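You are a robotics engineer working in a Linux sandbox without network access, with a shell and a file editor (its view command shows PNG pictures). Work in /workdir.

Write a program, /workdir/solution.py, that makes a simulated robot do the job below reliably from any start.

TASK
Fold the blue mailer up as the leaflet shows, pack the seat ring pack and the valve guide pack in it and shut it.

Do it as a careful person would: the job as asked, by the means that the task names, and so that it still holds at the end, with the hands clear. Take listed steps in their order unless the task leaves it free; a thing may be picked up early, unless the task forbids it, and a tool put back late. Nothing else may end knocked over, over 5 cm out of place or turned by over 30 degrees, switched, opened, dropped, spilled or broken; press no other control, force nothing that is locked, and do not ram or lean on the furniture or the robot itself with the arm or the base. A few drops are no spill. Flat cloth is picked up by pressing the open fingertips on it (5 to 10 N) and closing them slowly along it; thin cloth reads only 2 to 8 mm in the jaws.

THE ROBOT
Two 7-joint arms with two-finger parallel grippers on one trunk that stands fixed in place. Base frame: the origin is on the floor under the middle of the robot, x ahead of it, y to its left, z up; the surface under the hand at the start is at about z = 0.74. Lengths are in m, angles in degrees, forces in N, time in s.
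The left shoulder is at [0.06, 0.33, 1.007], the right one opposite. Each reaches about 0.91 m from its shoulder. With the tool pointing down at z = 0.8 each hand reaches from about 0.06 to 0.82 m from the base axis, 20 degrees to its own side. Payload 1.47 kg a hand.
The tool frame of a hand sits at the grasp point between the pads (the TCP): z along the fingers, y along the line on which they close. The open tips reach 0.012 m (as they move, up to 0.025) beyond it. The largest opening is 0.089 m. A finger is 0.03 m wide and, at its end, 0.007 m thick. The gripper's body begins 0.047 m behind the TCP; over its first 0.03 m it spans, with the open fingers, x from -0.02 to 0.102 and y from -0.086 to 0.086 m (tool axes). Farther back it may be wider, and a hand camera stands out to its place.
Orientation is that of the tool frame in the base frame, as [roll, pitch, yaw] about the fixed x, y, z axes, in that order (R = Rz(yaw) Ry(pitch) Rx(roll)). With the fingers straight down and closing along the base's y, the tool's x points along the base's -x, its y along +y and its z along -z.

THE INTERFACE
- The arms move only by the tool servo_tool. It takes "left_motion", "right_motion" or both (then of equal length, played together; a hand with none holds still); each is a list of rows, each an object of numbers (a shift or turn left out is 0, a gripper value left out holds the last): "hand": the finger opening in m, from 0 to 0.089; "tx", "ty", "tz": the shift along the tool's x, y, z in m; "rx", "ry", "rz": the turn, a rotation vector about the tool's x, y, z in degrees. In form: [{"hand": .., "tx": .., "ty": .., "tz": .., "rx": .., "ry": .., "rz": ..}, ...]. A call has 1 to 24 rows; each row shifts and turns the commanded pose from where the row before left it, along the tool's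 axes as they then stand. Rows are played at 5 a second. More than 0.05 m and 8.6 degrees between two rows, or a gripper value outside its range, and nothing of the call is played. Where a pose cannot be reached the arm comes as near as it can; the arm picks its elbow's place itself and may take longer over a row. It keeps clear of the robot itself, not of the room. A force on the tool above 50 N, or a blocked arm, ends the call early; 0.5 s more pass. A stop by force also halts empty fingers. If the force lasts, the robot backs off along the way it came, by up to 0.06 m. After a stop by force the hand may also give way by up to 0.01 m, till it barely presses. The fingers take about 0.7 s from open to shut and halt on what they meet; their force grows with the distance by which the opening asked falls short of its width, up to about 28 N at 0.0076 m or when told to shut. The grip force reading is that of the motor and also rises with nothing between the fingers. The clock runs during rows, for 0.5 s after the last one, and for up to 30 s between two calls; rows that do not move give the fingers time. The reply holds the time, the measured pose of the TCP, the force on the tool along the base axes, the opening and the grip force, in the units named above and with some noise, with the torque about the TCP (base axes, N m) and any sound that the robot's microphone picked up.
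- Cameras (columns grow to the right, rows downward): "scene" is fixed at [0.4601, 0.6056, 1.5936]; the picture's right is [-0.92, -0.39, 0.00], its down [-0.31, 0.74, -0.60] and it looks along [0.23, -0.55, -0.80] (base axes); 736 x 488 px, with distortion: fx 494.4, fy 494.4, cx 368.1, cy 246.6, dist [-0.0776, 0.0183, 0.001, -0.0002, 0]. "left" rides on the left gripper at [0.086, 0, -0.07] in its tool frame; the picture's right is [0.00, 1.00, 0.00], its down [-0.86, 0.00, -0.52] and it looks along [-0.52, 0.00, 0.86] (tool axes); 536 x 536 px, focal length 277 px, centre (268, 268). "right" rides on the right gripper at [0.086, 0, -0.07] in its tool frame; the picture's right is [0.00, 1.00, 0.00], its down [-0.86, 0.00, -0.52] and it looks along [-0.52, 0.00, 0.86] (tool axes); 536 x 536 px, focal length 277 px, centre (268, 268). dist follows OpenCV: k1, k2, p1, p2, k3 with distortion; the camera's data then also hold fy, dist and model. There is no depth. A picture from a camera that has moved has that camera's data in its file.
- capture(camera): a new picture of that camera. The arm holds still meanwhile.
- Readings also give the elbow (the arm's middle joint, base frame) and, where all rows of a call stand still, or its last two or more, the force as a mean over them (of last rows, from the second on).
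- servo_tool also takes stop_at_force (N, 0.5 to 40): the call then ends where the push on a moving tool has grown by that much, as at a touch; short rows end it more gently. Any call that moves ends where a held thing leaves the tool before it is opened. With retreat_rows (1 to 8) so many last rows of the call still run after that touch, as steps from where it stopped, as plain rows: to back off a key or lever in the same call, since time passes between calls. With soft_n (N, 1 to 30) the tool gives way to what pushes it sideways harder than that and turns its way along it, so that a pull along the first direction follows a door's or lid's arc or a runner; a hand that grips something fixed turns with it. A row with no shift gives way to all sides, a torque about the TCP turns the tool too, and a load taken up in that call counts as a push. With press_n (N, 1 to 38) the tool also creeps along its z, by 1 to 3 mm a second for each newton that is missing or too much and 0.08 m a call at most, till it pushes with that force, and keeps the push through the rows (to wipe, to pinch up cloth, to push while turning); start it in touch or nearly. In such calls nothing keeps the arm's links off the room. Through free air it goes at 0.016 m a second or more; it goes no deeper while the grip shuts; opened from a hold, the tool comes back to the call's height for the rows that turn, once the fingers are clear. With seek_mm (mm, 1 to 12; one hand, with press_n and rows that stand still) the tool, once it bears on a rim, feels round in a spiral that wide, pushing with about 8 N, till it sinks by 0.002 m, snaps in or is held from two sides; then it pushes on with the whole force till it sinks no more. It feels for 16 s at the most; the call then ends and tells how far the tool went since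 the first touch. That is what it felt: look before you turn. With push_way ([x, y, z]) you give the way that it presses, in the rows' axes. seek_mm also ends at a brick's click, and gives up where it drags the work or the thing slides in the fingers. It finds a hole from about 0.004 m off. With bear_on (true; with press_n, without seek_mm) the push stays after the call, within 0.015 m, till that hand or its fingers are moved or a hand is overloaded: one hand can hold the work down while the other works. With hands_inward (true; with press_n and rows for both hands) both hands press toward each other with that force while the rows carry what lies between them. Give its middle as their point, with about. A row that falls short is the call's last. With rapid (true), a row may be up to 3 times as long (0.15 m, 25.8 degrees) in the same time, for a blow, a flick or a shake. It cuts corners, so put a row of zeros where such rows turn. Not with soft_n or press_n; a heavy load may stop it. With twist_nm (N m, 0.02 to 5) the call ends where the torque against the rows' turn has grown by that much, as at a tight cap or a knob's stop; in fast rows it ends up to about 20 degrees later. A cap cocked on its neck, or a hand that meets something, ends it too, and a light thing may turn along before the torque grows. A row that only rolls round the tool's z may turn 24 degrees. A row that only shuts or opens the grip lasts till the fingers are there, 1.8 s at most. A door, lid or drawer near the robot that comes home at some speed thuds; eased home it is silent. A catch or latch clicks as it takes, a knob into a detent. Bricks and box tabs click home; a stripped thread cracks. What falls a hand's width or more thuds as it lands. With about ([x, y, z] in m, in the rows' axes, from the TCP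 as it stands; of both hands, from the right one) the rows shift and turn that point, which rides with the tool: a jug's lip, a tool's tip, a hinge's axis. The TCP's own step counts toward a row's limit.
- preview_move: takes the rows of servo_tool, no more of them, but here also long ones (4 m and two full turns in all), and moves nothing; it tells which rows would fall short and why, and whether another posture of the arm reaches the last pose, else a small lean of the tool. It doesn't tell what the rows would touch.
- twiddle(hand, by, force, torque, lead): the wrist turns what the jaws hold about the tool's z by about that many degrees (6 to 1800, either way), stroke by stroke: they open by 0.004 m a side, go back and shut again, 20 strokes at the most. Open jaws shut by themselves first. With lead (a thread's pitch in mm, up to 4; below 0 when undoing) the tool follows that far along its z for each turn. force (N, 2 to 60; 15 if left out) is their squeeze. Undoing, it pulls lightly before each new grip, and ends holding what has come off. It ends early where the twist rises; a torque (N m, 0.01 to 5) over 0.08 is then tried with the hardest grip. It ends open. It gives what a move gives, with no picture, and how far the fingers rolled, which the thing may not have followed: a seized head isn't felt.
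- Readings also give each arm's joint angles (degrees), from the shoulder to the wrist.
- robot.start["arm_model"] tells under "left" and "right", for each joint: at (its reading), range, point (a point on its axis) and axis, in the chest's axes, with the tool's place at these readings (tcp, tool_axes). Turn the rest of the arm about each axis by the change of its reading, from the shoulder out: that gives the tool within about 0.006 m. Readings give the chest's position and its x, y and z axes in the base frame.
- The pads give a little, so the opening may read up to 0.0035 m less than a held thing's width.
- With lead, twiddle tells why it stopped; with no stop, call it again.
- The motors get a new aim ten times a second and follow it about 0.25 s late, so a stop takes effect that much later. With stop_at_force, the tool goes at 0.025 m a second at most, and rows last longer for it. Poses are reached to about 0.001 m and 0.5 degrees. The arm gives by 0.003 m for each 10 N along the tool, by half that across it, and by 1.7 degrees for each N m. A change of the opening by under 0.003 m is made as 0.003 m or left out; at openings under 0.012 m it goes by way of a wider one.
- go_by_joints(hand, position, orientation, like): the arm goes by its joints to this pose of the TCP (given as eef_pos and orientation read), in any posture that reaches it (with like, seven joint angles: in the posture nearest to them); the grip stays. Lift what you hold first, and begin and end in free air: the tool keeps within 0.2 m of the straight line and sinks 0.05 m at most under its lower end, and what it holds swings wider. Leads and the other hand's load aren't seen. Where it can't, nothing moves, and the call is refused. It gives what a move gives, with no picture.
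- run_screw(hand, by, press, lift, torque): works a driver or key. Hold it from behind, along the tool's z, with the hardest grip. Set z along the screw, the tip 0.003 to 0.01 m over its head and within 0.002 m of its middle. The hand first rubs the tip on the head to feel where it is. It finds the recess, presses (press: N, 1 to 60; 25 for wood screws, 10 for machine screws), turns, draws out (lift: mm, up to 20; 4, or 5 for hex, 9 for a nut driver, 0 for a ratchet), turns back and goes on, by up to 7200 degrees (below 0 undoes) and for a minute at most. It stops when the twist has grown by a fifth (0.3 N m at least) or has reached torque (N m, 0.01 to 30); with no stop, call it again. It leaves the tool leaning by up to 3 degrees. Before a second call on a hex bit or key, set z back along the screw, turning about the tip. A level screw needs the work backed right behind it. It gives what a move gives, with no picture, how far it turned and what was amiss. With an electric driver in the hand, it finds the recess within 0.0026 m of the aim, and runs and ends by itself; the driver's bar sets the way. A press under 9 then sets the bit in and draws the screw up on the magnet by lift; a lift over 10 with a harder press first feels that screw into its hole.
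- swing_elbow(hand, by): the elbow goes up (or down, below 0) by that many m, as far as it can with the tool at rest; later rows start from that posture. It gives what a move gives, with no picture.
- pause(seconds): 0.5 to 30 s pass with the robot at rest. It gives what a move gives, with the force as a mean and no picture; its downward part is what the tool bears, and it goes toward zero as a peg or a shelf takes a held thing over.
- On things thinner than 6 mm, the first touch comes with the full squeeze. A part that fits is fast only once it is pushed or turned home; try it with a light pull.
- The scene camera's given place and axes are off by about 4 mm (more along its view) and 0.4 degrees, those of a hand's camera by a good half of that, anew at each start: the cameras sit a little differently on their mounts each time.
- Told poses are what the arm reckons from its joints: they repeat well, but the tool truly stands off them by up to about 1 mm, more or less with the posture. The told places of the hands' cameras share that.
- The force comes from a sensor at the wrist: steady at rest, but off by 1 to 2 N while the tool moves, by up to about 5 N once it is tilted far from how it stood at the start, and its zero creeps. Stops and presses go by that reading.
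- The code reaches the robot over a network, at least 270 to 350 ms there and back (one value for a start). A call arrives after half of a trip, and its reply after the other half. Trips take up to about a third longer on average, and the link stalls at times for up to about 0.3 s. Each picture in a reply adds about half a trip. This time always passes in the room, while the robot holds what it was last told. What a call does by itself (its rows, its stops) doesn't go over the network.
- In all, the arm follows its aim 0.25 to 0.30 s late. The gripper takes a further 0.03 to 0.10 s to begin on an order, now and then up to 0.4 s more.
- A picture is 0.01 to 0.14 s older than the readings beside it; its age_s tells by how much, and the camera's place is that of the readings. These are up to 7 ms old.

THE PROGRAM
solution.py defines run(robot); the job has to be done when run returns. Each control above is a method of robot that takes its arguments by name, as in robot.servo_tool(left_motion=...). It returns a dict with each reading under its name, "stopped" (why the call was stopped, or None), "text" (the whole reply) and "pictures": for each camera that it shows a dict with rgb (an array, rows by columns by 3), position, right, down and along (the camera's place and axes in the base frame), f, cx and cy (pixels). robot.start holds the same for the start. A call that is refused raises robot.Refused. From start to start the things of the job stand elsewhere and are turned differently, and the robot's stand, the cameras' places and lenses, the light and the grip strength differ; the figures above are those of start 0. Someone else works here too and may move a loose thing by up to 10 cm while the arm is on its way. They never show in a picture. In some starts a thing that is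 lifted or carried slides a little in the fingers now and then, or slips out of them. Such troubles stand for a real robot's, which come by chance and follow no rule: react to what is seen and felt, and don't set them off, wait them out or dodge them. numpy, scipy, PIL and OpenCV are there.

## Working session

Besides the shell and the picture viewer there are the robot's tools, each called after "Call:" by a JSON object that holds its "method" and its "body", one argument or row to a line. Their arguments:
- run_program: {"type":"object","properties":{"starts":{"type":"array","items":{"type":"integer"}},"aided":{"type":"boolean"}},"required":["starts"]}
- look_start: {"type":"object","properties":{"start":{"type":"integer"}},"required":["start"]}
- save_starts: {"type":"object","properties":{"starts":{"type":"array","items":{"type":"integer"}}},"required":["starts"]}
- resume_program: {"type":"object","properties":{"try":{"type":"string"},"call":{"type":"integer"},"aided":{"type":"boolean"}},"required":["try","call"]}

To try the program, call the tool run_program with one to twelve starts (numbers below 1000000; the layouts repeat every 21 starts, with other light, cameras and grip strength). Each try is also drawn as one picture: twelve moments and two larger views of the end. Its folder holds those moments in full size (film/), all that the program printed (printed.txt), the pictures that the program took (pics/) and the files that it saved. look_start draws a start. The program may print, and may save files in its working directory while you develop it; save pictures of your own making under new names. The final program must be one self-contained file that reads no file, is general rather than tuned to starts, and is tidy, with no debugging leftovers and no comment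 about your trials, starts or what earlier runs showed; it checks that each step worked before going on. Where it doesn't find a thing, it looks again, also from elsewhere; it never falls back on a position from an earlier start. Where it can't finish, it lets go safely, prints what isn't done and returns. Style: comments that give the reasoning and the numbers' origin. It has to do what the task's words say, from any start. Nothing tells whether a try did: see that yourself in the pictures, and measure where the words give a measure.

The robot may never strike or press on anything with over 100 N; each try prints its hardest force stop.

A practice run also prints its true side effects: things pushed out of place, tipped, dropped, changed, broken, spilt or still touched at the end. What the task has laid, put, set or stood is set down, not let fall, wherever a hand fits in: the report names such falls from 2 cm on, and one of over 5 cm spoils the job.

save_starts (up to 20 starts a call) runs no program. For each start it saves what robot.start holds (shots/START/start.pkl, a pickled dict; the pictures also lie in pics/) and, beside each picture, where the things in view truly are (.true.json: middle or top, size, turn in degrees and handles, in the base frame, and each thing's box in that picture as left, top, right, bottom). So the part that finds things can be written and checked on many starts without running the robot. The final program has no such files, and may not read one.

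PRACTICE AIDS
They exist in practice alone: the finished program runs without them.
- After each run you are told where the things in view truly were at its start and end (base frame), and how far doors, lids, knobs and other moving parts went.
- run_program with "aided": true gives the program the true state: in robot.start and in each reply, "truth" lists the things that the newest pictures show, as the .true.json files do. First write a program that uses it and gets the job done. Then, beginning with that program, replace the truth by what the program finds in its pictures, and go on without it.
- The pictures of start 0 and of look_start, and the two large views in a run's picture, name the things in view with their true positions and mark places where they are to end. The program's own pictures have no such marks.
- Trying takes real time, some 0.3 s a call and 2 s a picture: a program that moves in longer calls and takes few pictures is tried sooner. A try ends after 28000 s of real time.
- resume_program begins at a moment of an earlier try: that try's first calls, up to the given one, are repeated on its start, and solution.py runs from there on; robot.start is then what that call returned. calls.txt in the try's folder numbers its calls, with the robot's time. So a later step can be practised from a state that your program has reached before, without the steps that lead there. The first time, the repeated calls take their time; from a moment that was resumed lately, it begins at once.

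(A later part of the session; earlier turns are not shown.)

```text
truly, at the start (base frame, m): blue mailer middle [0.619, 0.129, 0.741], turned -72.0 degrees; seat ring pack middle [0.66, 0.369, 0.748], turned 36.0 degrees; blue mailer inside top [0.622, 0.13, 0.743], turned -72.0 degrees; valve guide pack middle [0.629, -0.207, 0.748], turned 132.0 degrees; blue mailer left front ear middle [0.51, 0.202, 0.741], turned to -0.0 degrees (shut 90.0, open 0.0); blue mailer left inner wall middle [0.563, 0.297, 0.741], turned to 0.0 degrees (shut 90.0, open 0.0); blue mailer left wall top middle [0.573, 0.267, 0.741], turned to 0.0 degrees (shut 90.0, open 0.0); blue mailer left outer wall middle [0.583, 0.236, 0.741], turned to -0.0 degrees (shut 90.0, open 0.0); blue mailer front wall middle [0.541, 0.104, 0.741], turned to 0.0 degrees (shut 90.0, open 0.0); blue mailer left back ear middle [0.662, 0.252, 0.741], turned to 0.0 degrees (shut 90.0, open 0.0); blue mailer back wall middle [0.696, 0.155, 0.741], turned to -0.0 degrees (shut 90.0, open 0.0); blue mailer right front ear middle [0.575, 0.006, 0.741], turned to -0.0 degrees (shut 90.0, open 0.0); blue mailer left lid wing middle [0.743, 0.268, 0.741], turned to 0.0 degrees (shut 90.0, open 0.0); blue mailer right outer wall middle [0.654, 0.022, 0.741], turned to -0.0 degrees (shut 90.0, open 0.0)
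truly, at the end (base frame, m): blue mailer middle [0.557, 0.048, 0.741], turned -89.0 degrees; blue mailer left wall top middle [0.556, 0.129, 0.8], turned to 81.8 degrees (shut 90.0, open 0.0); blue mailer left front ear middle [0.526, 0.128, 0.769], turned to 89.5 degrees (shut 90.0, open 0.0); blue mailer left outer wall middle [0.556, 0.132, 0.771], turned to 89.6 degrees (shut 90.0, open 0.0); blue mailer left lid wing middle [0.557, 0.121, 0.776], turned to 89.7 degrees (shut 90.0, open 0.0); blue mailer left inner wall middle [0.556, 0.125, 0.772], turned to 97.4 degrees (shut 90.0, open 0.0); blue mailer lid middle [0.558, 0.048, 0.798], turned to 91.0 degrees (shut 90.0, open 0.0); blue mailer front wall middle [0.504, 0.048, 0.77], turned to 89.2 degrees (shut 90.0, open 0.0); blue mailer right wall top middle [0.558, -0.032, 0.8], turned to 81.6 degrees (shut 90.0, open 0.0); blue mailer tuck flap middle [0.507, 0.048, 0.77], turned to 88.6 degrees (shut 90.0, open 0.0); blue mailer right outer wall middle [0.558, -0.035, 0.771], turned to 89.6 degrees (shut 90.0, open 0.0); blue mailer right inner wall middle [0.558, -0.028, 0.772], turned to 97.6 degrees (shut 90.0, open 0.0); blue mailer back wall middle [0.609, 0.049, 0.771], turned to 91.2 degrees (shut 90.0, open 0.0)
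truly, parts that move: blue mailer left front ear turns from 90 (shut) to 0 (open) degrees: -0 at the start, -6.8 to 153.2 on the way, 89.5 at the end; blue mailer left inner wall turns from 90 (shut) to 0 (open) degrees: 0 at the start, 0 to 99.2 on the way, 97.4 at the end; blue mailer left wall top turns from 90 (shut) to 0 (open) degrees: 0 at the start, 0 to 98.5 on the way, 81.8 at the end; blue mailer left outer wall turns from 90 (shut) to 0 (open) degrees: -0 at the start, -0.1 to 90.4 on the way, 89.6 at the end; blue mailer front wall turns from 90 (shut) to 0 (open) degrees: 0 at the start, 0 to 138 on the way, 89.2 at the end; blue mailer left back ear turns from 90 (shut) to 0 (open) degrees: 0 at the start, -21.1 to 145.6 on the way, 89.5 at the end; blue mailer back wall turns from 90 (shut) to 0 (open) degrees: -0 at the start, -0 to 145.4 on the way, 91.2 at the end; blue mailer right front ear turns from 90 (shut) to 0 (open) degrees: -0 at the start, -6.8 to 154.8 on the way, 89.5 at the end

start 104: the program ran to its end; ended at 954 s after 439 calls; force stops 0; side effects: none; picture: runs/045_start104/film.png
truly, at the start (base frame, m): blue mailer middle [0.554, -0.149, 0.741], turned -73.0 degrees; seat ring pack middle [0.602, 0.263, 0.748], turned -102.0 degrees; blue mailer inside top [0.557, -0.148, 0.743], turned -73.0 degrees; valve guide pack middle [0.594, -0.395, 0.748], turned -131.0 degrees; blue mailer left inner wall middle [0.502, 0.02, 0.741], turned to 0.0 degrees (shut 90.0, open 0.0); blue mailer left wall top middle [0.512, -0.01, 0.741], turned to 0.0 degrees (shut 90.0, open 0.0); blue mailer left outer wall middle [0.521, -0.041, 0.741], turned to -0.0 degrees (shut 90.0, open 0.0); blue mailer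 front wall middle [0.476, -0.172, 0.741], turned to 0.0 degrees (shut 90.0, open 0.0); blue mailer left front ear middle [0.447, -0.073, 0.741], turned to -0.0 degrees (shut 90.0, open 0.0); blue mailer right front ear middle [0.507, -0.27, 0.741], turned to -0.0 degrees (shut 90.0, open 0.0); blue mailer left back ear middle [0.6, -0.027, 0.741], turned to 0.0 degrees (shut 90.0, open 0.0); blue mailer right outer wall middle [0.586, -0.256, 0.741], turned to -0.0 degrees (shut 90.0, open 0.0); blue mailer right wall top middle [0.596, -0.287, 0.741], turned to 0.0 degrees (shut 90.0, open 0.0); blue mailer left lid wing middle [0.682, -0.013, 0.741], turned to 0.0 degrees (shut 90.0, open 0.0); blue mailer right inner wall middle [0.605, -0.318, 0.741], turned to 0.0 degrees (shut 90.0, open 0.0); blue mailer back wall middle [0.632, -0.125, 0.741], turned to -0.0 degrees (shut 90.0, open 0.0)
truly, at the end (base frame, m): blue mailer right wall top middle [0.557, -0.084, 0.8], turned to 83.6 degrees (shut 90.0, open 0.0); blue mailer left wall top middle [0.557, 0.077, 0.8], turned to 81.0 degrees (shut 90.0, open 0.0); blue mailer right outer wall middle [0.557, -0.087, 0.771], turned to 89.5 degrees (shut 90.0, open 0.0); blue mailer right lid wing middle [0.558, -0.076, 0.777], turned to 89.1 degrees (shut 90.0, open 0.0); blue mailer right inner wall middle [0.557, -0.08, 0.772], turned to 95.7 degrees (shut 90.0, open 0.0); blue mailer left outer wall middle [0.557, 0.08, 0.771], turned to 89.6 degrees (shut 90.0, open 0.0); blue mailer left lid wing middle [0.558, 0.069, 0.777], turned to 88.9 degrees (shut 90.0, open 0.0); blue mailer left inner wall middle [0.557, 0.073, 0.772], turned to 98.2 degrees (shut 90.0, open 0.0); blue mailer lid middle [0.557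, -0.004, 0.798], turned to 90.5 degrees (shut 90.0, open 0.0); blue mailer tuck flap middle [0.507, -0.004, 0.771], turned to 89.1 degrees (shut 90.0, open 0.0); blue mailer front wall middle [0.504, -0.004, 0.77], turned to 89.1 degrees (shut 90.0, open 0.0); blue mailer back wall middle [0.609, -0.004, 0.771], turned to 91.2 degrees (shut 90.0, open 0.0)
truly, parts that move: blue mailer left inner wall turns from 90 (shut) to 0 (open) degrees: 0 at the start, 0 to 110.1 on the way, 98.2 at the end; blue mailer left wall top turns from 90 (shut) to 0 (open) degrees: 0 at the start, 0 to 98.5 on the way, 81 at the end; blue mailer left outer wall turns from 90 (shut) to 0 (open) degrees: -0 at the start, -0 to 90.5 on the way, 89.6 at the end; blue mailer front wall turns from 90 (shut) to 0 (open) degrees: 0 at the start, 0 to 138 on the way, 89.1 at the end; blue mailer left front ear turns from 90 (shut) to 0 (open) degrees: -0 at the start, -6.7 to 155.5 on the way, 89.5 at the end; blue mailer right front ear turns from 90 (shut) to 0 (open) degrees: -0 at the start, -6.7 to 154.1 on the way, 89.5 at the end; blue mailer left back ear turns from 90 (shut) to 0 (open) degrees: 0 at the start, -23.3 to 147.9 on the way, 89.5 at the end; blue mailer right outer wall turns from 90 (shut) to 0 (open) degrees: -0 at the start, -0.1 to 90.4 on the way, 89.5 at the end

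start 105: the program ran to its end; ended at 943 s after 444 calls; force stops 0; side effects: none; picture: runs/045_start105/film.png
truly, at the start (base frame, m): blue mailer middle [0.588, 0.089, 0.741], turned -86.0 degrees; seat ring pack middle [0.588, 0.367, 0.748], turned -5.0 degrees; blue mailer inside top [0.592, 0.089, 0.743], turned -86.0 degrees; valve guide pack middle [0.574, -0.251, 0.748], turned -126.0 degrees; blue mailer right front ear middle [0.515, -0.02, 0.741], turned to -0.0 degrees (shut 90.0, open 0.0); blue mailer right inner wall middle [0.6, -0.088, 0.741], turned to 0.0 degrees (shut 90.0, open 0.0); blue mailer right wall top middle [0.598, -0.056, 0.741], turned to 0.0 degrees (shut 90.0, open 0.0); blue mailer right outer wall middle [0.595, -0.024, 0.741], turned to -0.0 degrees (shut 90.0, open 0.0); blue mailer front wall middle [0.507, 0.083, 0.741], turned to 0.0 degrees (shut 90.0, open 0.0); blue mailer right back ear middle [0.675, -0.009, 0.741], turned to 0.0 degrees (shut 90.0, open 0.0); blue mailer back wall middle [0.669, 0.094, 0.741], turned to -0.0 degrees (shut 90.0, open 0.0); blue mailer left front ear middle [0.501, 0.186, 0.741], turned to -0.0 degrees (shut 90.0, open 0.0); blue mailer right lid wing middle [0.756, 0.007, 0.741], turned to 0.0 degrees (shut 90.0, open 0.0); blue mailer left outer wall middle [0.58, 0.201, 0.741], turned to -0.0 degrees (shut 90.0, open 0.0)
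truly, at the end (base frame, m): blue mailer middle [0.554, 0.005, 0.741], turned -89.0 degrees; blue mailer left wall top middle [0.553, 0.086, 0.8], turned to 81.4 degrees (shut 90.0, open 0.0); blue mailer right wall top middle [0.555, -0.075, 0.8], turned to 85.2 degrees (shut 90.0, open 0.0); blue mailer left front ear middle [0.523, 0.085, 0.769], turned to 89.5 degrees (shut 90.0, open 0.0); blue mailer left outer wall middle [0.553, 0.089, 0.771], turned to 89.6 degrees (shut 90.0, open 0.0); blue mailer left lid wing middle [0.554, 0.078, 0.776], turned to 89.0 degrees (shut 90.0, open 0.0); blue mailer left inner wall middle [0.553, 0.082, 0.772], turned to 97.8 degrees (shut 90.0, open 0.0); blue mailer right outer wall middle [0.555, -0.078, 0.771], turned to 89.5 degrees (shut 90.0, open 0.0); blue mailer right lid wing middle [0.556, -0.066, 0.776], turned to 90.3 degrees (shut 90.0, open 0.0); blue mailer right inner wall middle [0.555, -0.071, 0.772], turned to 94.1 degrees (shut 90.0, open 0.0); blue mailer lid middle [0.555, 0.005, 0.797], turned to 91.3 degrees (shut 90.0, open 0.0); blue mailer front wall middle [0.501, 0.005, 0.77], turned to 89.2 degrees (shut 90.0, open 0.0); blue mailer tuck flap middle [0.504, 0.005, 0.77], turned to 88.2 degrees (shut 90.0, open 0.0); blue mailer back wall middle [0.606, 0.006, 0.771], turned to 91.2 degrees (shut 90.0, open 0.0)
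truly, parts that move: blue mailer right front ear turns from 90 (shut) to 0 (open) degrees: -0 at the start, -5.6 to 156.3 on the way, 89.5 at the end; blue mailer right inner wall turns from 90 (shut) to 0 (open) degrees: 0 at the start, 0 to 110 on the way, 94.1 at the end; blue mailer right wall top turns from 90 (shut) to 0 (open) degrees: 0 at the start, 0 to 98.5 on the way, 85.2 at the end; blue mailer right outer wall turns from 90 (shut) to 0 (open) degrees: -0 at the start, -0 to 90.5 on the way, 89.5 at the end; blue mailer front wall turns from 90 (shut) to 0 (open) degrees: 0 at the start, 0 to 137.5 on the way, 89.2 at the end; blue mailer right back ear turns from 90 (shut) to 0 (open) degrees: 0 at the start, -24.9 to 148 on the way, 89.5 at the end; blue mailer back wall turns from 90 (shut) to 0 (open) degrees: -0 at the start, -0 to 146.7 on the way, 91.2 at the end; blue mailer left front ear turns from 90 (shut) to 0 (open) degrees: -0 at the start, -5.6 to 157 on the way, 89.5 at the end

start 106: the program ran to its end; ended at 1013 s after 443 calls; force stops 0; side effects: none; picture: runs/045_start106/film.png
truly, at the start (base frame, m): blue mailer middle [0.628, 0.103, 0.741], turned 175.0 degrees; seat ring pack middle [0.598, 0.402, 0.748], turned 154.0 degrees; blue mailer inside top [0.628, 0.1, 0.743], turned 175.0 degrees; valve guide pack middle [0.61, -0.218, 0.748], turned 135.0 degrees; blue mailer right front ear middle [0.533, 0.192, 0.741], turned to -0.0 degrees (shut 90.0, open 0.0); blue mailer front wall middle [0.636, 0.184, 0.741], turned to 0.0 degrees (shut 90.0, open 0.0); blue mailer right wall top middle [0.484, 0.116, 0.741], turned to -0.0 degrees (shut 90.0, open 0.0); blue mailer right inner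 wall middle [0.452, 0.119, 0.741], turned to -0.0 degrees (shut 90.0, open 0.0); blue mailer right outer wall middle [0.516, 0.113, 0.741], turned to -0.0 degrees (shut 90.0, open 0.0); blue mailer left front ear middle [0.738, 0.174, 0.741], turned to -0.0 degrees (shut 90.0, open 0.0); blue mailer right back ear middle [0.519, 0.033, 0.741], turned to 0.0 degrees (shut 90.0, open 0.0); blue mailer back wall middle [0.621, 0.022, 0.741], turned to -0.0 degrees (shut 90.0, open 0.0); blue mailer left outer wall middle [0.74, 0.094, 0.741], turned to -0.0 degrees (shut 90.0, open 0.0); blue mailer left wall top middle [0.773, 0.091, 0.741], turned to 0.0 degrees (shut 90.0, open 0.0)
truly, at the end (base frame, m): blue mailer middle [0.556, 0.037, 0.741], turned -90.0 degrees; blue mailer left wall top middle [0.556, 0.117, 0.8], turned to 81.5 degrees (shut 90.0, open 0.0); blue mailer left front ear middle [0.526, 0.117, 0.769], turned to 89.5 degrees (shut 90.0, open 0.0); blue mailer left outer wall middle [0.556, 0.12, 0.771], turned to 89.6 degrees (shut 90.0, open 0.0); blue mailer left lid wing middle [0.557, 0.109, 0.777], turned to 88.9 degrees (shut 90.0, open 0.0); blue mailer left inner wall middle [0.556, 0.113, 0.772], turned to 97.8 degrees (shut 90.0, open 0.0); blue mailer right wall top middle [0.556, -0.043, 0.8], turned to 81.8 degrees (shut 90.0, open 0.0); blue mailer lid middle [0.557, 0.037, 0.798], turned to 90.7 degrees (shut 90.0, open 0.0); blue mailer tuck flap middle [0.506, 0.037, 0.771], turned to 88.9 degrees (shut 90.0, open 0.0); blue mailer front wall middle [0.503, 0.037, 0.77], turned to 89.2 degrees (shut 90.0, open 0.0); blue mailer right outer wall middle [0.556, -0.047, 0.771], turned to 89.6 degrees (shut 90.0, open 0.0); blue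 mailer right lid wing middle [0.557, -0.035, 0.777], turned to 89.8 degrees (shut 90.0, open 0.0); blue mailer right inner wall middle [0.556, -0.04, 0.772], turned to 97.4 degrees (shut 90.0, open 0.0); blue mailer back wall middle [0.608, 0.037, 0.771], turned to 91.2 degrees (shut 90.0, open 0.0)
truly, parts that move: blue mailer right front ear turns from 90 (shut) to 0 (open) degrees: -0 at the start, -4.9 to 156 on the way, 89.5 at the end; blue mailer front wall turns from 90 (shut) to 0 (open) degrees: 0 at the start, 0 to 137.1 on the way, 89.2 at the end; blue mailer right wall top turns from 90 (shut) to 0 (open) degrees: -0 at the start, -0 to 98.7 on the way, 81.8 at the end; blue mailer right inner wall turns from 90 (shut) to 0 (open) degrees: -0 at the start, -0 to 109.3 on the way, 97.4 at the end; blue mailer right outer wall turns from 90 (shut) to 0 (open) degrees: -0 at the start, -0 to 90.5 on the way, 89.6 at the end; blue mailer left front ear turns from 90 (shut) to 0 (open) degrees: -0 at the start, -4.9 to 157.3 on the way, 89.5 at the end; blue mailer right back ear turns from 90 (shut) to 0 (open) degrees: 0 at the start, -27.8 to 149 on the way, 89.5 at the end; blue mailer back wall turns from 90 (shut) to 0 (open) degrees: -0 at the start, -0 to 148 on the way, 91.2 at the end

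start 107: the program ran to its end; ended at 948 s after 428 calls; force stops 0; side effects: none; picture: runs/045_start107/film.png
truly, at the start (base frame, m): blue mailer middle [0.537, -0.014, 0.741], turned -121.0 degrees; seat ring pack middle [0.609, 0.274, 0.748], turned -83.0 degrees; blue mailer inside top [0.54, -0.016, 0.743], turned -121.0 degrees; valve guide pack middle [0.591, -0.291, 0.748], turned -166.0 degrees; blue mailer right inner wall middle [0.446, -0.165, 0.741], turned to 0.0 degrees (shut 90.0, open 0.0); blue mailer left front ear middle [0.521, 0.115, 0.741], turned to -0.0 degrees (shut 90.0, open 0.0); blue mailer right wall top middle [0.462, -0.138, 0.741], turned to 0.0 degrees (shut 90.0, open 0.0); blue mailer right outer wall middle [0.479, -0.11, 0.741], turned to -0.0 degrees (shut 90.0, open 0.0); blue mailer front wall middle [0.467, 0.028, 0.741], turned to 0.0 degrees (shut 90.0, open 0.0); blue mailer right front ear middle [0.415, -0.061, 0.741], turned to -0.0 degrees (shut 90.0, open 0.0); blue mailer right back ear middle [0.553, -0.143, 0.741], turned to 0.0 degrees (shut 90.0, open 0.0); blue mailer left outer wall middle [0.595, 0.082, 0.741], turned to -0.0 degrees (shut 90.0, open 0.0); blue mailer left wall top middle [0.612, 0.11, 0.741], turned to 0.0 degrees (shut 90.0, open 0.0); blue mailer left inner wall middle [0.628, 0.137, 0.741], turned to 0.0 degrees (shut 90.0, open 0.0); blue mailer right lid wing middle [0.628, -0.177, 0.741], turned to 0.0 degrees (shut 90.0, open 0.0); blue mailer back wall middle [0.607, -0.056, 0.741], turned to -0.0 degrees (shut 90.0, open 0.0)
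truly, at the end (base frame, m): blue mailer middle [0.557, 0.002, 0.741], turned -89.0 degrees; blue mailer left wall top middle [0.556, 0.083, 0.8], turned to 81.0 degrees (shut 90.0, open 0.0); blue mailer right wall top middle [0.558, -0.078, 0.8], turned to 81.3 degrees (shut 90.0, open 0.0); blue mailer left outer wall middle [0.556, 0.086, 0.771], turned to 89.6 degrees (shut 90.0, open 0.0); blue mailer left lid wing middle [0.557, 0.074, 0.777], turned to 89.9 degrees (shut 90.0, open 0.0); blue mailer left inner wall middle [0.556, 0.079, 0.772], turned to 98.2 degrees (shut 90.0, open 0.0); blue mailer right outer wall middle [0.558, -0.081, 0.771], turned to 89.6 degrees (shut 90.0, open 0.0); blue mailer right lid wing middle [0.558, -0.069, 0.777], turned to 91.2 degrees (shut 90.0, open 0.0); blue mailer right inner wall middle [0.558, -0.074, 0.772], turned to 98.0 degrees (shut 90.0, open 0.0); blue mailer lid middle [0.557, 0.002, 0.798], turned to 90.9 degrees (shut 90.0, open 0.0); blue mailer front wall middle [0.504, 0.002, 0.77], turned to 89.3 degrees (shut 90.0, open 0.0); blue mailer tuck flap middle [0.507, 0.002, 0.77], turned to 88.7 degrees (shut 90.0, open 0.0); blue mailer back wall middle [0.609, 0.003, 0.771], turned to 91.1 degrees (shut 90.0, open 0.0)
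truly, parts that move: blue mailer right inner wall turns from 90 (shut) to 0 (open) degrees: 0 at the start, 0 to 110.2 on the way, 98 at the end; blue mailer left front ear turns from 90 (shut) to 0 (open) degrees: -0 at the start, -6.5 to 155.5 on the way, 89.5 at the end; blue mailer right wall top turns from 90 (shut) to 0 (open) degrees: 0 at the start, 0 to 98.4 on the way, 81.3 at the end; blue mailer right outer wall turns from 90 (shut) to 0 (open) degrees: -0 at the start, -0.1 to 90.4 on the way, 89.6 at the end; blue mailer front wall turns from 90 (shut) to 0 (open) degrees: 0 at the start, 0 to 137.9 on the way, 89.3 at the end; blue mailer right front ear turns from 90 (shut) to 0 (open) degrees: -0 at the start, -6.5 to 153.5 on the way, 89.5 at the end; blue mailer right back ear turns from 90 (shut) to 0 (open) degrees: 0 at the start, -26.6 to 145.2 on the way, 89.5 at the end; blue mailer left outer wall turns from 90 (shut) to 0 (open) degrees: -0 at the start, -0 to 90.5 on the way, 89.6 at the end

start 108: the program ran to its end; ended at 958 s after 429 calls; force stops 0; side effects: none; picture: runs/045_start108/film.png
truly, at the start (base frame, m): blue mailer middle [0.578, 0.182, 0.741], turned -120.0 degrees; seat ring pack middle [0.569, 0.422, 0.748], turned -152.0 degrees; blue mailer inside top [0.582, 0.18, 0.743], turned -120.0 degrees; valve guide pack middle [0.558, -0.173, 0.748], turned 140.0 degrees; blue mailer right inner wall middle [0.49, 0.029, 0.741], turned to 0.0 degrees (shut 90.0, open 0.0); blue mailer right wall top middle [0.506, 0.057, 0.741], turned to 0.0 degrees (shut 90.0, open 0.0); blue mailer right outer wall middle [0.522, 0.085, 0.741], turned to -0.0 degrees (shut 90.0, open 0.0); blue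 mailer right back ear middle [0.596, 0.053, 0.741], turned to 0.0 degrees (shut 90.0, open 0.0); blue mailer right front ear middle [0.457, 0.133, 0.741], turned to -0.0 degrees (shut 90.0, open 0.0); blue mailer front wall middle [0.508, 0.223, 0.741], turned to 0.0 degrees (shut 90.0, open 0.0); blue mailer left front ear middle [0.56, 0.312, 0.741], turned to -0.0 degrees (shut 90.0, open 0.0); blue mailer right lid wing middle [0.672, 0.021, 0.741], turned to 0.0 degrees (shut 90.0, open 0.0); blue mailer left outer wall middle [0.634, 0.28, 0.741], turned to -0.0 degrees (shut 90.0, open 0.0); blue mailer left wall top middle [0.651, 0.308, 0.741], turned to 0.0 degrees (shut 90.0, open 0.0); blue mailer back wall middle [0.649, 0.142, 0.741], turned to -0.0 degrees (shut 90.0, open 0.0); blue mailer left inner wall middle [0.666, 0.335, 0.741], turned to 0.0 degrees (shut 90.0, open 0.0)
truly, at the end (base frame, m): blue mailer middle [0.557, 0.084, 0.741], turned -89.0 degrees; blue mailer left wall top middle [0.556, 0.164, 0.8], turned to 81.9 degrees (shut 90.0, open 0.0); blue mailer left front ear middle [0.526, 0.164, 0.769], turned to 89.5 degrees (shut 90.0, open 0.0); blue mailer left lid wing middle [0.556, 0.156, 0.778], turned to 88.9 degrees (shut 90.0, open 0.0); blue mailer left outer wall middle [0.555, 0.167, 0.771], turned to 89.6 degrees (shut 90.0, open 0.0); blue mailer left inner wall middle [0.556, 0.16, 0.772], turned to 97.3 degrees (shut 90.0, open 0.0); blue mailer lid middle [0.557, 0.084, 0.799], turned to 89.7 degrees (shut 90.0, open 0.0); blue mailer tuck flap middle [0.507, 0.083, 0.772], turned to 89.9 degrees (shut 90.0, open 0.0); blue mailer front wall middle [0.504, 0.083, 0.77], turned to 89.2 degrees (shut 90.0, open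 0.0); blue mailer back wall middle [0.609, 0.085, 0.771], turned to 91.2 degrees (shut 90.0, open 0.0); blue mailer right wall top middle [0.558, 0.004, 0.8], turned to 81.2 degrees (shut 90.0, open 0.0); blue mailer right lid wing middle [0.558, 0.012, 0.778], turned to 90.3 degrees (shut 90.0, open 0.0); blue mailer right inner wall middle [0.558, 0.007, 0.772], turned to 98.0 degrees (shut 90.0, open 0.0); blue mailer right outer wall middle [0.558, 0.0, 0.771], turned to 89.6 degrees (shut 90.0, open 0.0)
truly, parts that move: blue mailer right inner wall turns from 90 (shut) to 0 (open) degrees: 0 at the start, 0 to 110.3 on the way, 98 at the end; blue mailer right wall top turns from 90 (shut) to 0 (open) degrees: 0 at the start, 0 to 98.8 on the way, 81.2 at the end; blue mailer right outer wall turns from 90 (shut) to 0 (open) degrees: -0 at the start, -0 to 90.5 on the way, 89.6 at the end; blue mailer right back ear turns from 90 (shut) to 0 (open) degrees: 0 at the start, -21 to 150.7 on the way, 89.5 at the end; blue mailer right front ear turns from 90 (shut) to 0 (open) degrees: -0 at the start, -7.1 to 153.6 on the way, 89.5 at the end; blue mailer front wall turns from 90 (shut) to 0 (open) degrees: 0 at the start, 0 to 138.1 on the way, 89.2 at the end; blue mailer left front ear turns from 90 (shut) to 0 (open) degrees: -0 at the start, -7.1 to 151.8 on the way, 89.5 at the end; blue mailer right lid wing turns from 90 (shut) to 0 (open) degrees: 0 at the start, 0 to 152 on the way, 90.3 at the end

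start 109: the program ran to its end; ended at 323 s after 157 calls; force stops 3, the hardest at 50 N; side effects: none; picture: runs/045_start109/film.png
truly, at the start (base frame, m): blue mailer middle [0.573, 0.007, 0.741], turned -64.0 degrees; seat ring pack middle [0.566, 0.3, 0.748], turned 155.0 degrees; blue mailer inside top [0.577, 0.009, 0.743], turned -64.0 degrees; valve guide pack middle [0.576, -0.297, 0.748], turned -145.0 degrees; blue mailer right front ear middle [0.547, -0.12, 0.741], turned to -0.0 degrees (shut 90.0, open 0.0); blue mailer left inner wall middle [0.494, 0.165, 0.741], turned to 0.0 degrees (shut 90.0, open 0.0); blue mailer front wall middle [0.5, -0.029, 0.741], turned to 0.0 degrees (shut 90.0, open 0.0); blue mailer left back ear middle [0.599, 0.135, 0.741], turned to 0.0 degrees (shut 90.0, open 0.0); blue mailer left lid wing middle [0.676, 0.163, 0.741], turned to 0.0 degrees (shut 90.0, open 0.0); blue mailer left wall top middle [0.508, 0.137, 0.741], turned to 0.0 degrees (shut 90.0, open 0.0); blue mailer left outer wall middle [0.523, 0.108, 0.741], turned to -0.0 degrees (shut 90.0, open 0.0); blue mailer right outer wall middle [0.623, -0.093, 0.741], turned to -0.0 degrees (shut 90.0, open 0.0); blue mailer right wall top middle [0.637, -0.122, 0.741], turned to 0.0 degrees (shut 90.0, open 0.0); blue mailer right inner wall middle [0.652, -0.151, 0.741], turned to 0.0 degrees (shut 90.0, open 0.0); blue mailer left front ear middle [0.455, 0.064, 0.741], turned to -0.0 degrees (shut 90.0, open 0.0); blue mailer lid middle [0.718, 0.079, 0.741], turned to -0.0 degrees (shut 90.0, open 0.0)
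truly, at the end (base frame, m): blue mailer middle [0.489, -0.001, 0.742], turned -85.0 degrees; seat ring pack middle [0.566, 0.3, 0.748], turned 155.0 degrees; blue mailer inside top [0.493, -0.001, 0.743], turned -85.0 degrees; valve guide pack middle [0.576, -0.297, 0.748], turned -145.0 degrees; blue mailer left inner wall middle [0.473, 0.175, 0.742], turned to -0.0 degrees (shut 90.0, open 0.0); blue mailer right front ear middle [0.44, -0.109, 0.768], turned to -0.8 degrees (shut 90.0, open 0.0); blue mailer right inner wall middle [0.506, -0.177, 0.742], turned to -0.0 degrees (shut 90.0, open 0.0); blue mailer left front ear middle [0.421, 0.096, 0.768], turned to -0.8 degrees (shut 90.0, open 0.0); blue mailer left wall top middle [0.476, 0.143, 0.742], turned to 0.3 degrees (shut 90.0, open 0.0); blue mailer right wall top middle [0.503, -0.145, 0.742], turned to 0.2 degrees (shut 90.0, open 0.0); blue mailer left lid wing middle [0.625, 0.105, 0.8], turned to 0.6 degrees (shut 90.0, open 0.0); blue mailer left outer wall middle [0.479, 0.111, 0.741], turned to -0.0 degrees (shut 90.0, open 0.0); blue mailer right outer wall middle [0.5, -0.113, 0.742], turned to 0.0 degrees (shut 90.0, open 0.0); blue mailer left back ear middle [0.555, 0.109, 0.756], turned to 0.2 degrees (shut 90.0, open 0.0); blue mailer right back ear middle [0.574, -0.096, 0.756], turned to 0.0 degrees (shut 90.0, open 0.0); blue mailer right lid wing middle [0.642, -0.08, 0.8], turned to 0.2 degrees (shut 90.0, open 0.0)
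truly, parts that move: blue mailer right front ear turns from 90 (shut) to 0 (open) degrees: -0 at the start, -1.1 to 0.1 on the way, -0.8 at the end; blue mailer left inner wall turns from 90 (shut) to 0 (open) degrees: 0 at the start, 0 to 0 on the way, -0 at the end; blue mailer front wall turns from 90 (shut) to 0 (open) degrees: 0 at the start, 0 to 132.6 on the way, 76.1 at the end; blue mailer left back ear turns from 90 (shut) to 0 (open) degrees: 0 at the start, 0 to 0.2 on the way, 0.2 at the end; blue mailer left lid wing turns from 90 (shut) to 0 (open) degrees: 0 at the start, 0 to 0.6 on the way, 0.6 at the end; blue mailer left wall top turns from 90 (shut) to 0 (open) degrees: 0 at the start, 0 to 0.4 on the way, 0.3 at the end; blue mailer left outer wall turns from 90 (shut) to 0 (open) degrees: -0 at the start, -0 to 0.4 on the way, -0 at the end; blue mailer right outer wall turns from 90 (shut) to 0 (open) degrees: -0 at the start, -0 to 0.3 on the way, 0 at the end
Not done, from the front wall on: stopped in row 21 (left hand): the force on the tool passed its limit at 50 N (the readings are from after the stop); the commanded pose is now the measured one.

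start 110: the program ran to its end; ended at 958 s after 428 calls; force stops 0; side effects: none; picture: runs/045_start110/film.png
truly, at the start (base frame, m): blue mailer middle [0.487, 0.059, 0.741], turned -76.0 degrees; seat ring pack middle [0.549, 0.328, 0.748], turned 125.0 degrees; blue mailer inside top [0.491, 0.06, 0.743], turned -76.0 degrees; valve guide pack middle [0.566, -0.239, 0.748], turned -136.0 degrees; blue mailer right front ear middle [0.434, -0.06, 0.741], turned to -0.0 degrees (shut 90.0, open 0.0); blue mailer left inner wall middle [0.443, 0.23, 0.741], turned to 0.0 degrees (shut 90.0, open 0.0); blue mailer right inner wall middle [0.53, -0.112, 0.741], turned to 0.0 degrees (shut 90.0, open 0.0); blue mailer right wall top middle [0.522, -0.081, 0.741], turned to 0.0 degrees (shut 90.0, open 0.0); blue mailer left wall top middle [0.451, 0.199, 0.741], turned to 0.0 degrees (shut 90.0, open 0.0); blue mailer right outer wall middle [0.514, -0.05, 0.741], turned to -0.0 degrees (shut 90.0, open 0.0); blue mailer left outer wall middle [0.459, 0.168, 0.741], turned to -0.0 degrees (shut 90.0, open 0.0); blue mailer left back ear middle [0.539, 0.178, 0.741], turned to 0.0 degrees (shut 90.0, open 0.0); blue mailer front wall middle [0.408, 0.039, 0.741], turned to 0.0 degrees (shut 90.0, open 0.0); blue mailer right back ear middle [0.59, -0.021, 0.741], turned to 0.0 degrees (shut 90.0, open 0.0); blue mailer left front ear middle [0.384, 0.139, 0.741], turned to -0.0 degrees (shut 90.0, open 0.0); blue mailer left lid wing middle [0.621, 0.189, 0.741], turned to 0.0 degrees (shut 90.0, open 0.0)
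truly, at the end (base frame, m): blue mailer middle [0.561, 0.015, 0.741], turned -90.0 degrees; blue mailer left wall top middle [0.56, 0.095, 0.8], turned to 81.0 degrees (shut 90.0, open 0.0); blue mailer left front ear middle [0.53, 0.095, 0.769], turned to 89.5 degrees (shut 90.0, open 0.0); blue mailer right wall top middle [0.561, -0.065, 0.8], turned to 81.0 degrees (shut 90.0, open 0.0); blue mailer left outer wall middle [0.56, 0.099, 0.771], turned to 89.6 degrees (shut 90.0, open 0.0); blue mailer left lid wing middle [0.561, 0.087, 0.776], turned to 89.0 degrees (shut 90.0, open 0.0); blue mailer left inner wall middle [0.56, 0.091, 0.772], turned to 98.2 degrees (shut 90.0, open 0.0); blue mailer right outer wall middle [0.561, -0.068, 0.771], turned to 89.6 degrees (shut 90.0, open 0.0); blue mailer right inner wall middle [0.561, -0.061, 0.772], turned to 98.2 degrees (shut 90.0, open 0.0); blue mailer lid middle [0.561, 0.015, 0.797], turned to 91.3 degrees (shut 90.0, open 0.0); blue mailer front wall middle [0.508, 0.015, 0.77], turned to 89.2 degrees (shut 90.0, open 0.0); blue mailer tuck flap middle [0.511, 0.015, 0.77], turned to 88.3 degrees (shut 90.0, open 0.0); blue mailer back wall middle [0.612, 0.016, 0.771], turned to 91.2 degrees (shut 90.0, open 0.0)
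truly, parts that move: blue mailer right front ear turns from 90 (shut) to 0 (open) degrees: -0 at the start, -7.3 to 153.9 on the way, 89.5 at the end; blue mailer left inner wall turns from 90 (shut) to 0 (open) degrees: 0 at the start, 0 to 109.7 on the way, 98.2 at the end; blue mailer right inner wall turns from 90 (shut) to 0 (open) degrees: 0 at the start, 0 to 104.9 on the way, 98.2 at the end; blue mailer right wall top turns from 90 (shut) to 0 (open) degrees: 0 at the start, 0 to 98.2 on the way, 81 at the end; blue mailer left wall top turns from 90 (shut) to 0 (open) degrees: 0 at the start, 0 to 98.4 on the way, 81 at the end; blue mailer right outer wall turns from 90 (shut) to 0 (open) degrees: -0 at the start, -0 to 90.5 on the way, 89.6 at the end; blue mailer left outer wall turns from 90 (shut) to 0 (open) degrees: -0 at the start, -0.1 to 90.4 on the way, 89.6 at the end; blue mailer left back ear turns from 90 (shut) to 0 (open) degrees: 0 at the start, -27.8 to 143.9 on the way, 89.5 at the end

start 111: the program ran to its end; ended at 985 s after 435 calls; force stops 0; side effects: none; picture: runs/045_start111/film.png
truly, at the start (base frame, m): blue mailer middle [0.598, 0.06, 0.741], turned -145.0 degrees; seat ring pack middle [0.59, 0.333, 0.748], turned 32.0 degrees; blue mailer inside top [0.6, 0.057, 0.743], turned -145.0 degrees; valve guide pack middle [0.596, -0.251, 0.748], turned 13.0 degrees; blue mailer front wall middle [0.551, 0.127, 0.741], turned to 0.0 degrees (shut 90.0, open 0.0); blue mailer right lid wing middle [0.614, -0.126, 0.741], turned to 0.0 degrees (shut 90.0, open 0.0); blue mailer left front ear middle [0.636, 0.185, 0.741], turned to -0.0 degrees (shut 90.0, open 0.0); blue mailer right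 front ear middle [0.468, 0.067, 0.741], turned to -0.0 degrees (shut 90.0, open 0.0); blue mailer right back ear middle [0.559, -0.064, 0.741], turned to 0.0 degrees (shut 90.0, open 0.0); blue mailer tuck flap middle [0.733, -0.135, 0.741], turned to -0.0 degrees (shut 90.0, open 0.0); blue mailer lid middle [0.69, -0.072, 0.741], turned to -0.0 degrees (shut 90.0, open 0.0); blue mailer left outer wall middle [0.69, 0.125, 0.741], turned to -0.0 degrees (shut 90.0, open 0.0); blue mailer right outer wall middle [0.505, -0.004, 0.741], turned to -0.0 degrees (shut 90.0, open 0.0); blue mailer right inner wall middle [0.453, -0.04, 0.741], turned to 0.0 degrees (shut 90.0, open 0.0); blue mailer right wall top middle [0.479, -0.022, 0.741], turned to 0.0 degrees (shut 90.0, open 0.0); blue mailer back wall middle [0.644, -0.007, 0.741], turned to -0.0 degrees (shut 90.0, open 0.0)
truly, at the end (base frame, m): blue mailer middle [0.556, 0.002, 0.741], turned -89.0 degrees; blue mailer left wall top middle [0.555, 0.083, 0.8], turned to 81.0 degrees (shut 90.0, open 0.0); blue mailer right wall top middle [0.557, -0.078, 0.8], turned to 82.1 degrees (shut 90.0, open 0.0); blue mailer left front ear middle [0.525, 0.082, 0.769], turned to 89.5 degrees (shut 90.0, open 0.0); blue mailer left outer wall middle [0.555, 0.086, 0.771], turned to 89.6 degrees (shut 90.0, open 0.0); blue mailer left lid wing middle [0.556, 0.075, 0.777], turned to 88.9 degrees (shut 90.0, open 0.0); blue mailer left inner wall middle [0.555, 0.079, 0.772], turned to 98.2 degrees (shut 90.0, open 0.0); blue mailer right outer wall middle [0.557, -0.081, 0.771], turned to 89.6 degrees (shut 90.0, open 0.0); blue mailer right lid wing middle [0.558, -0.07, 0.777], turned to 89.9 degrees (shut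 90.0, open 0.0); blue mailer right inner wall middle [0.557, -0.074, 0.772], turned to 97.1 degrees (shut 90.0, open 0.0); blue mailer lid middle [0.557, 0.002, 0.798], turned to 90.4 degrees (shut 90.0, open 0.0); blue mailer tuck flap middle [0.506, 0.002, 0.771], turned to 89.2 degrees (shut 90.0, open 0.0); blue mailer front wall middle [0.503, 0.002, 0.77], turned to 89.2 degrees (shut 90.0, open 0.0); blue mailer back wall middle [0.608, 0.003, 0.771], turned to 91.2 degrees (shut 90.0, open 0.0)
truly, parts that move: blue mailer front wall turns from 90 (shut) to 0 (open) degrees: 0 at the start, 0 to 137 on the way, 89.2 at the end; blue mailer right lid wing turns from 90 (shut) to 0 (open) degrees: 0 at the start, 0 to 151.3 on the way, 89.9 at the end; blue mailer left front ear turns from 90 (shut) to 0 (open) degrees: -0 at the start, -4.8 to 156.1 on the way, 89.5 at the end; blue mailer right front ear turns from 90 (shut) to 0 (open) degrees: -0 at the start, -4.8 to 156 on the way, 89.5 at the end; blue mailer right back ear turns from 90 (shut) to 0 (open) degrees: 0 at the start, -27.8 to 146.9 on the way, 89.5 at the end; blue mailer tuck flap turns from 90 (shut) to 0 (open) degrees: -0 at the start, -1.8 to 112.2 on the way, 89.2 at the end; blue mailer lid turns from 90 (shut) to 0 (open) degrees: -0 at the start, -2.1 to 90.4 on the way, 90.4 at the end; blue mailer left outer wall turns from 90 (shut) to 0 (open) degrees: -0 at the start, -0.1 to 90.5 on the way, 89.6 at the end
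```

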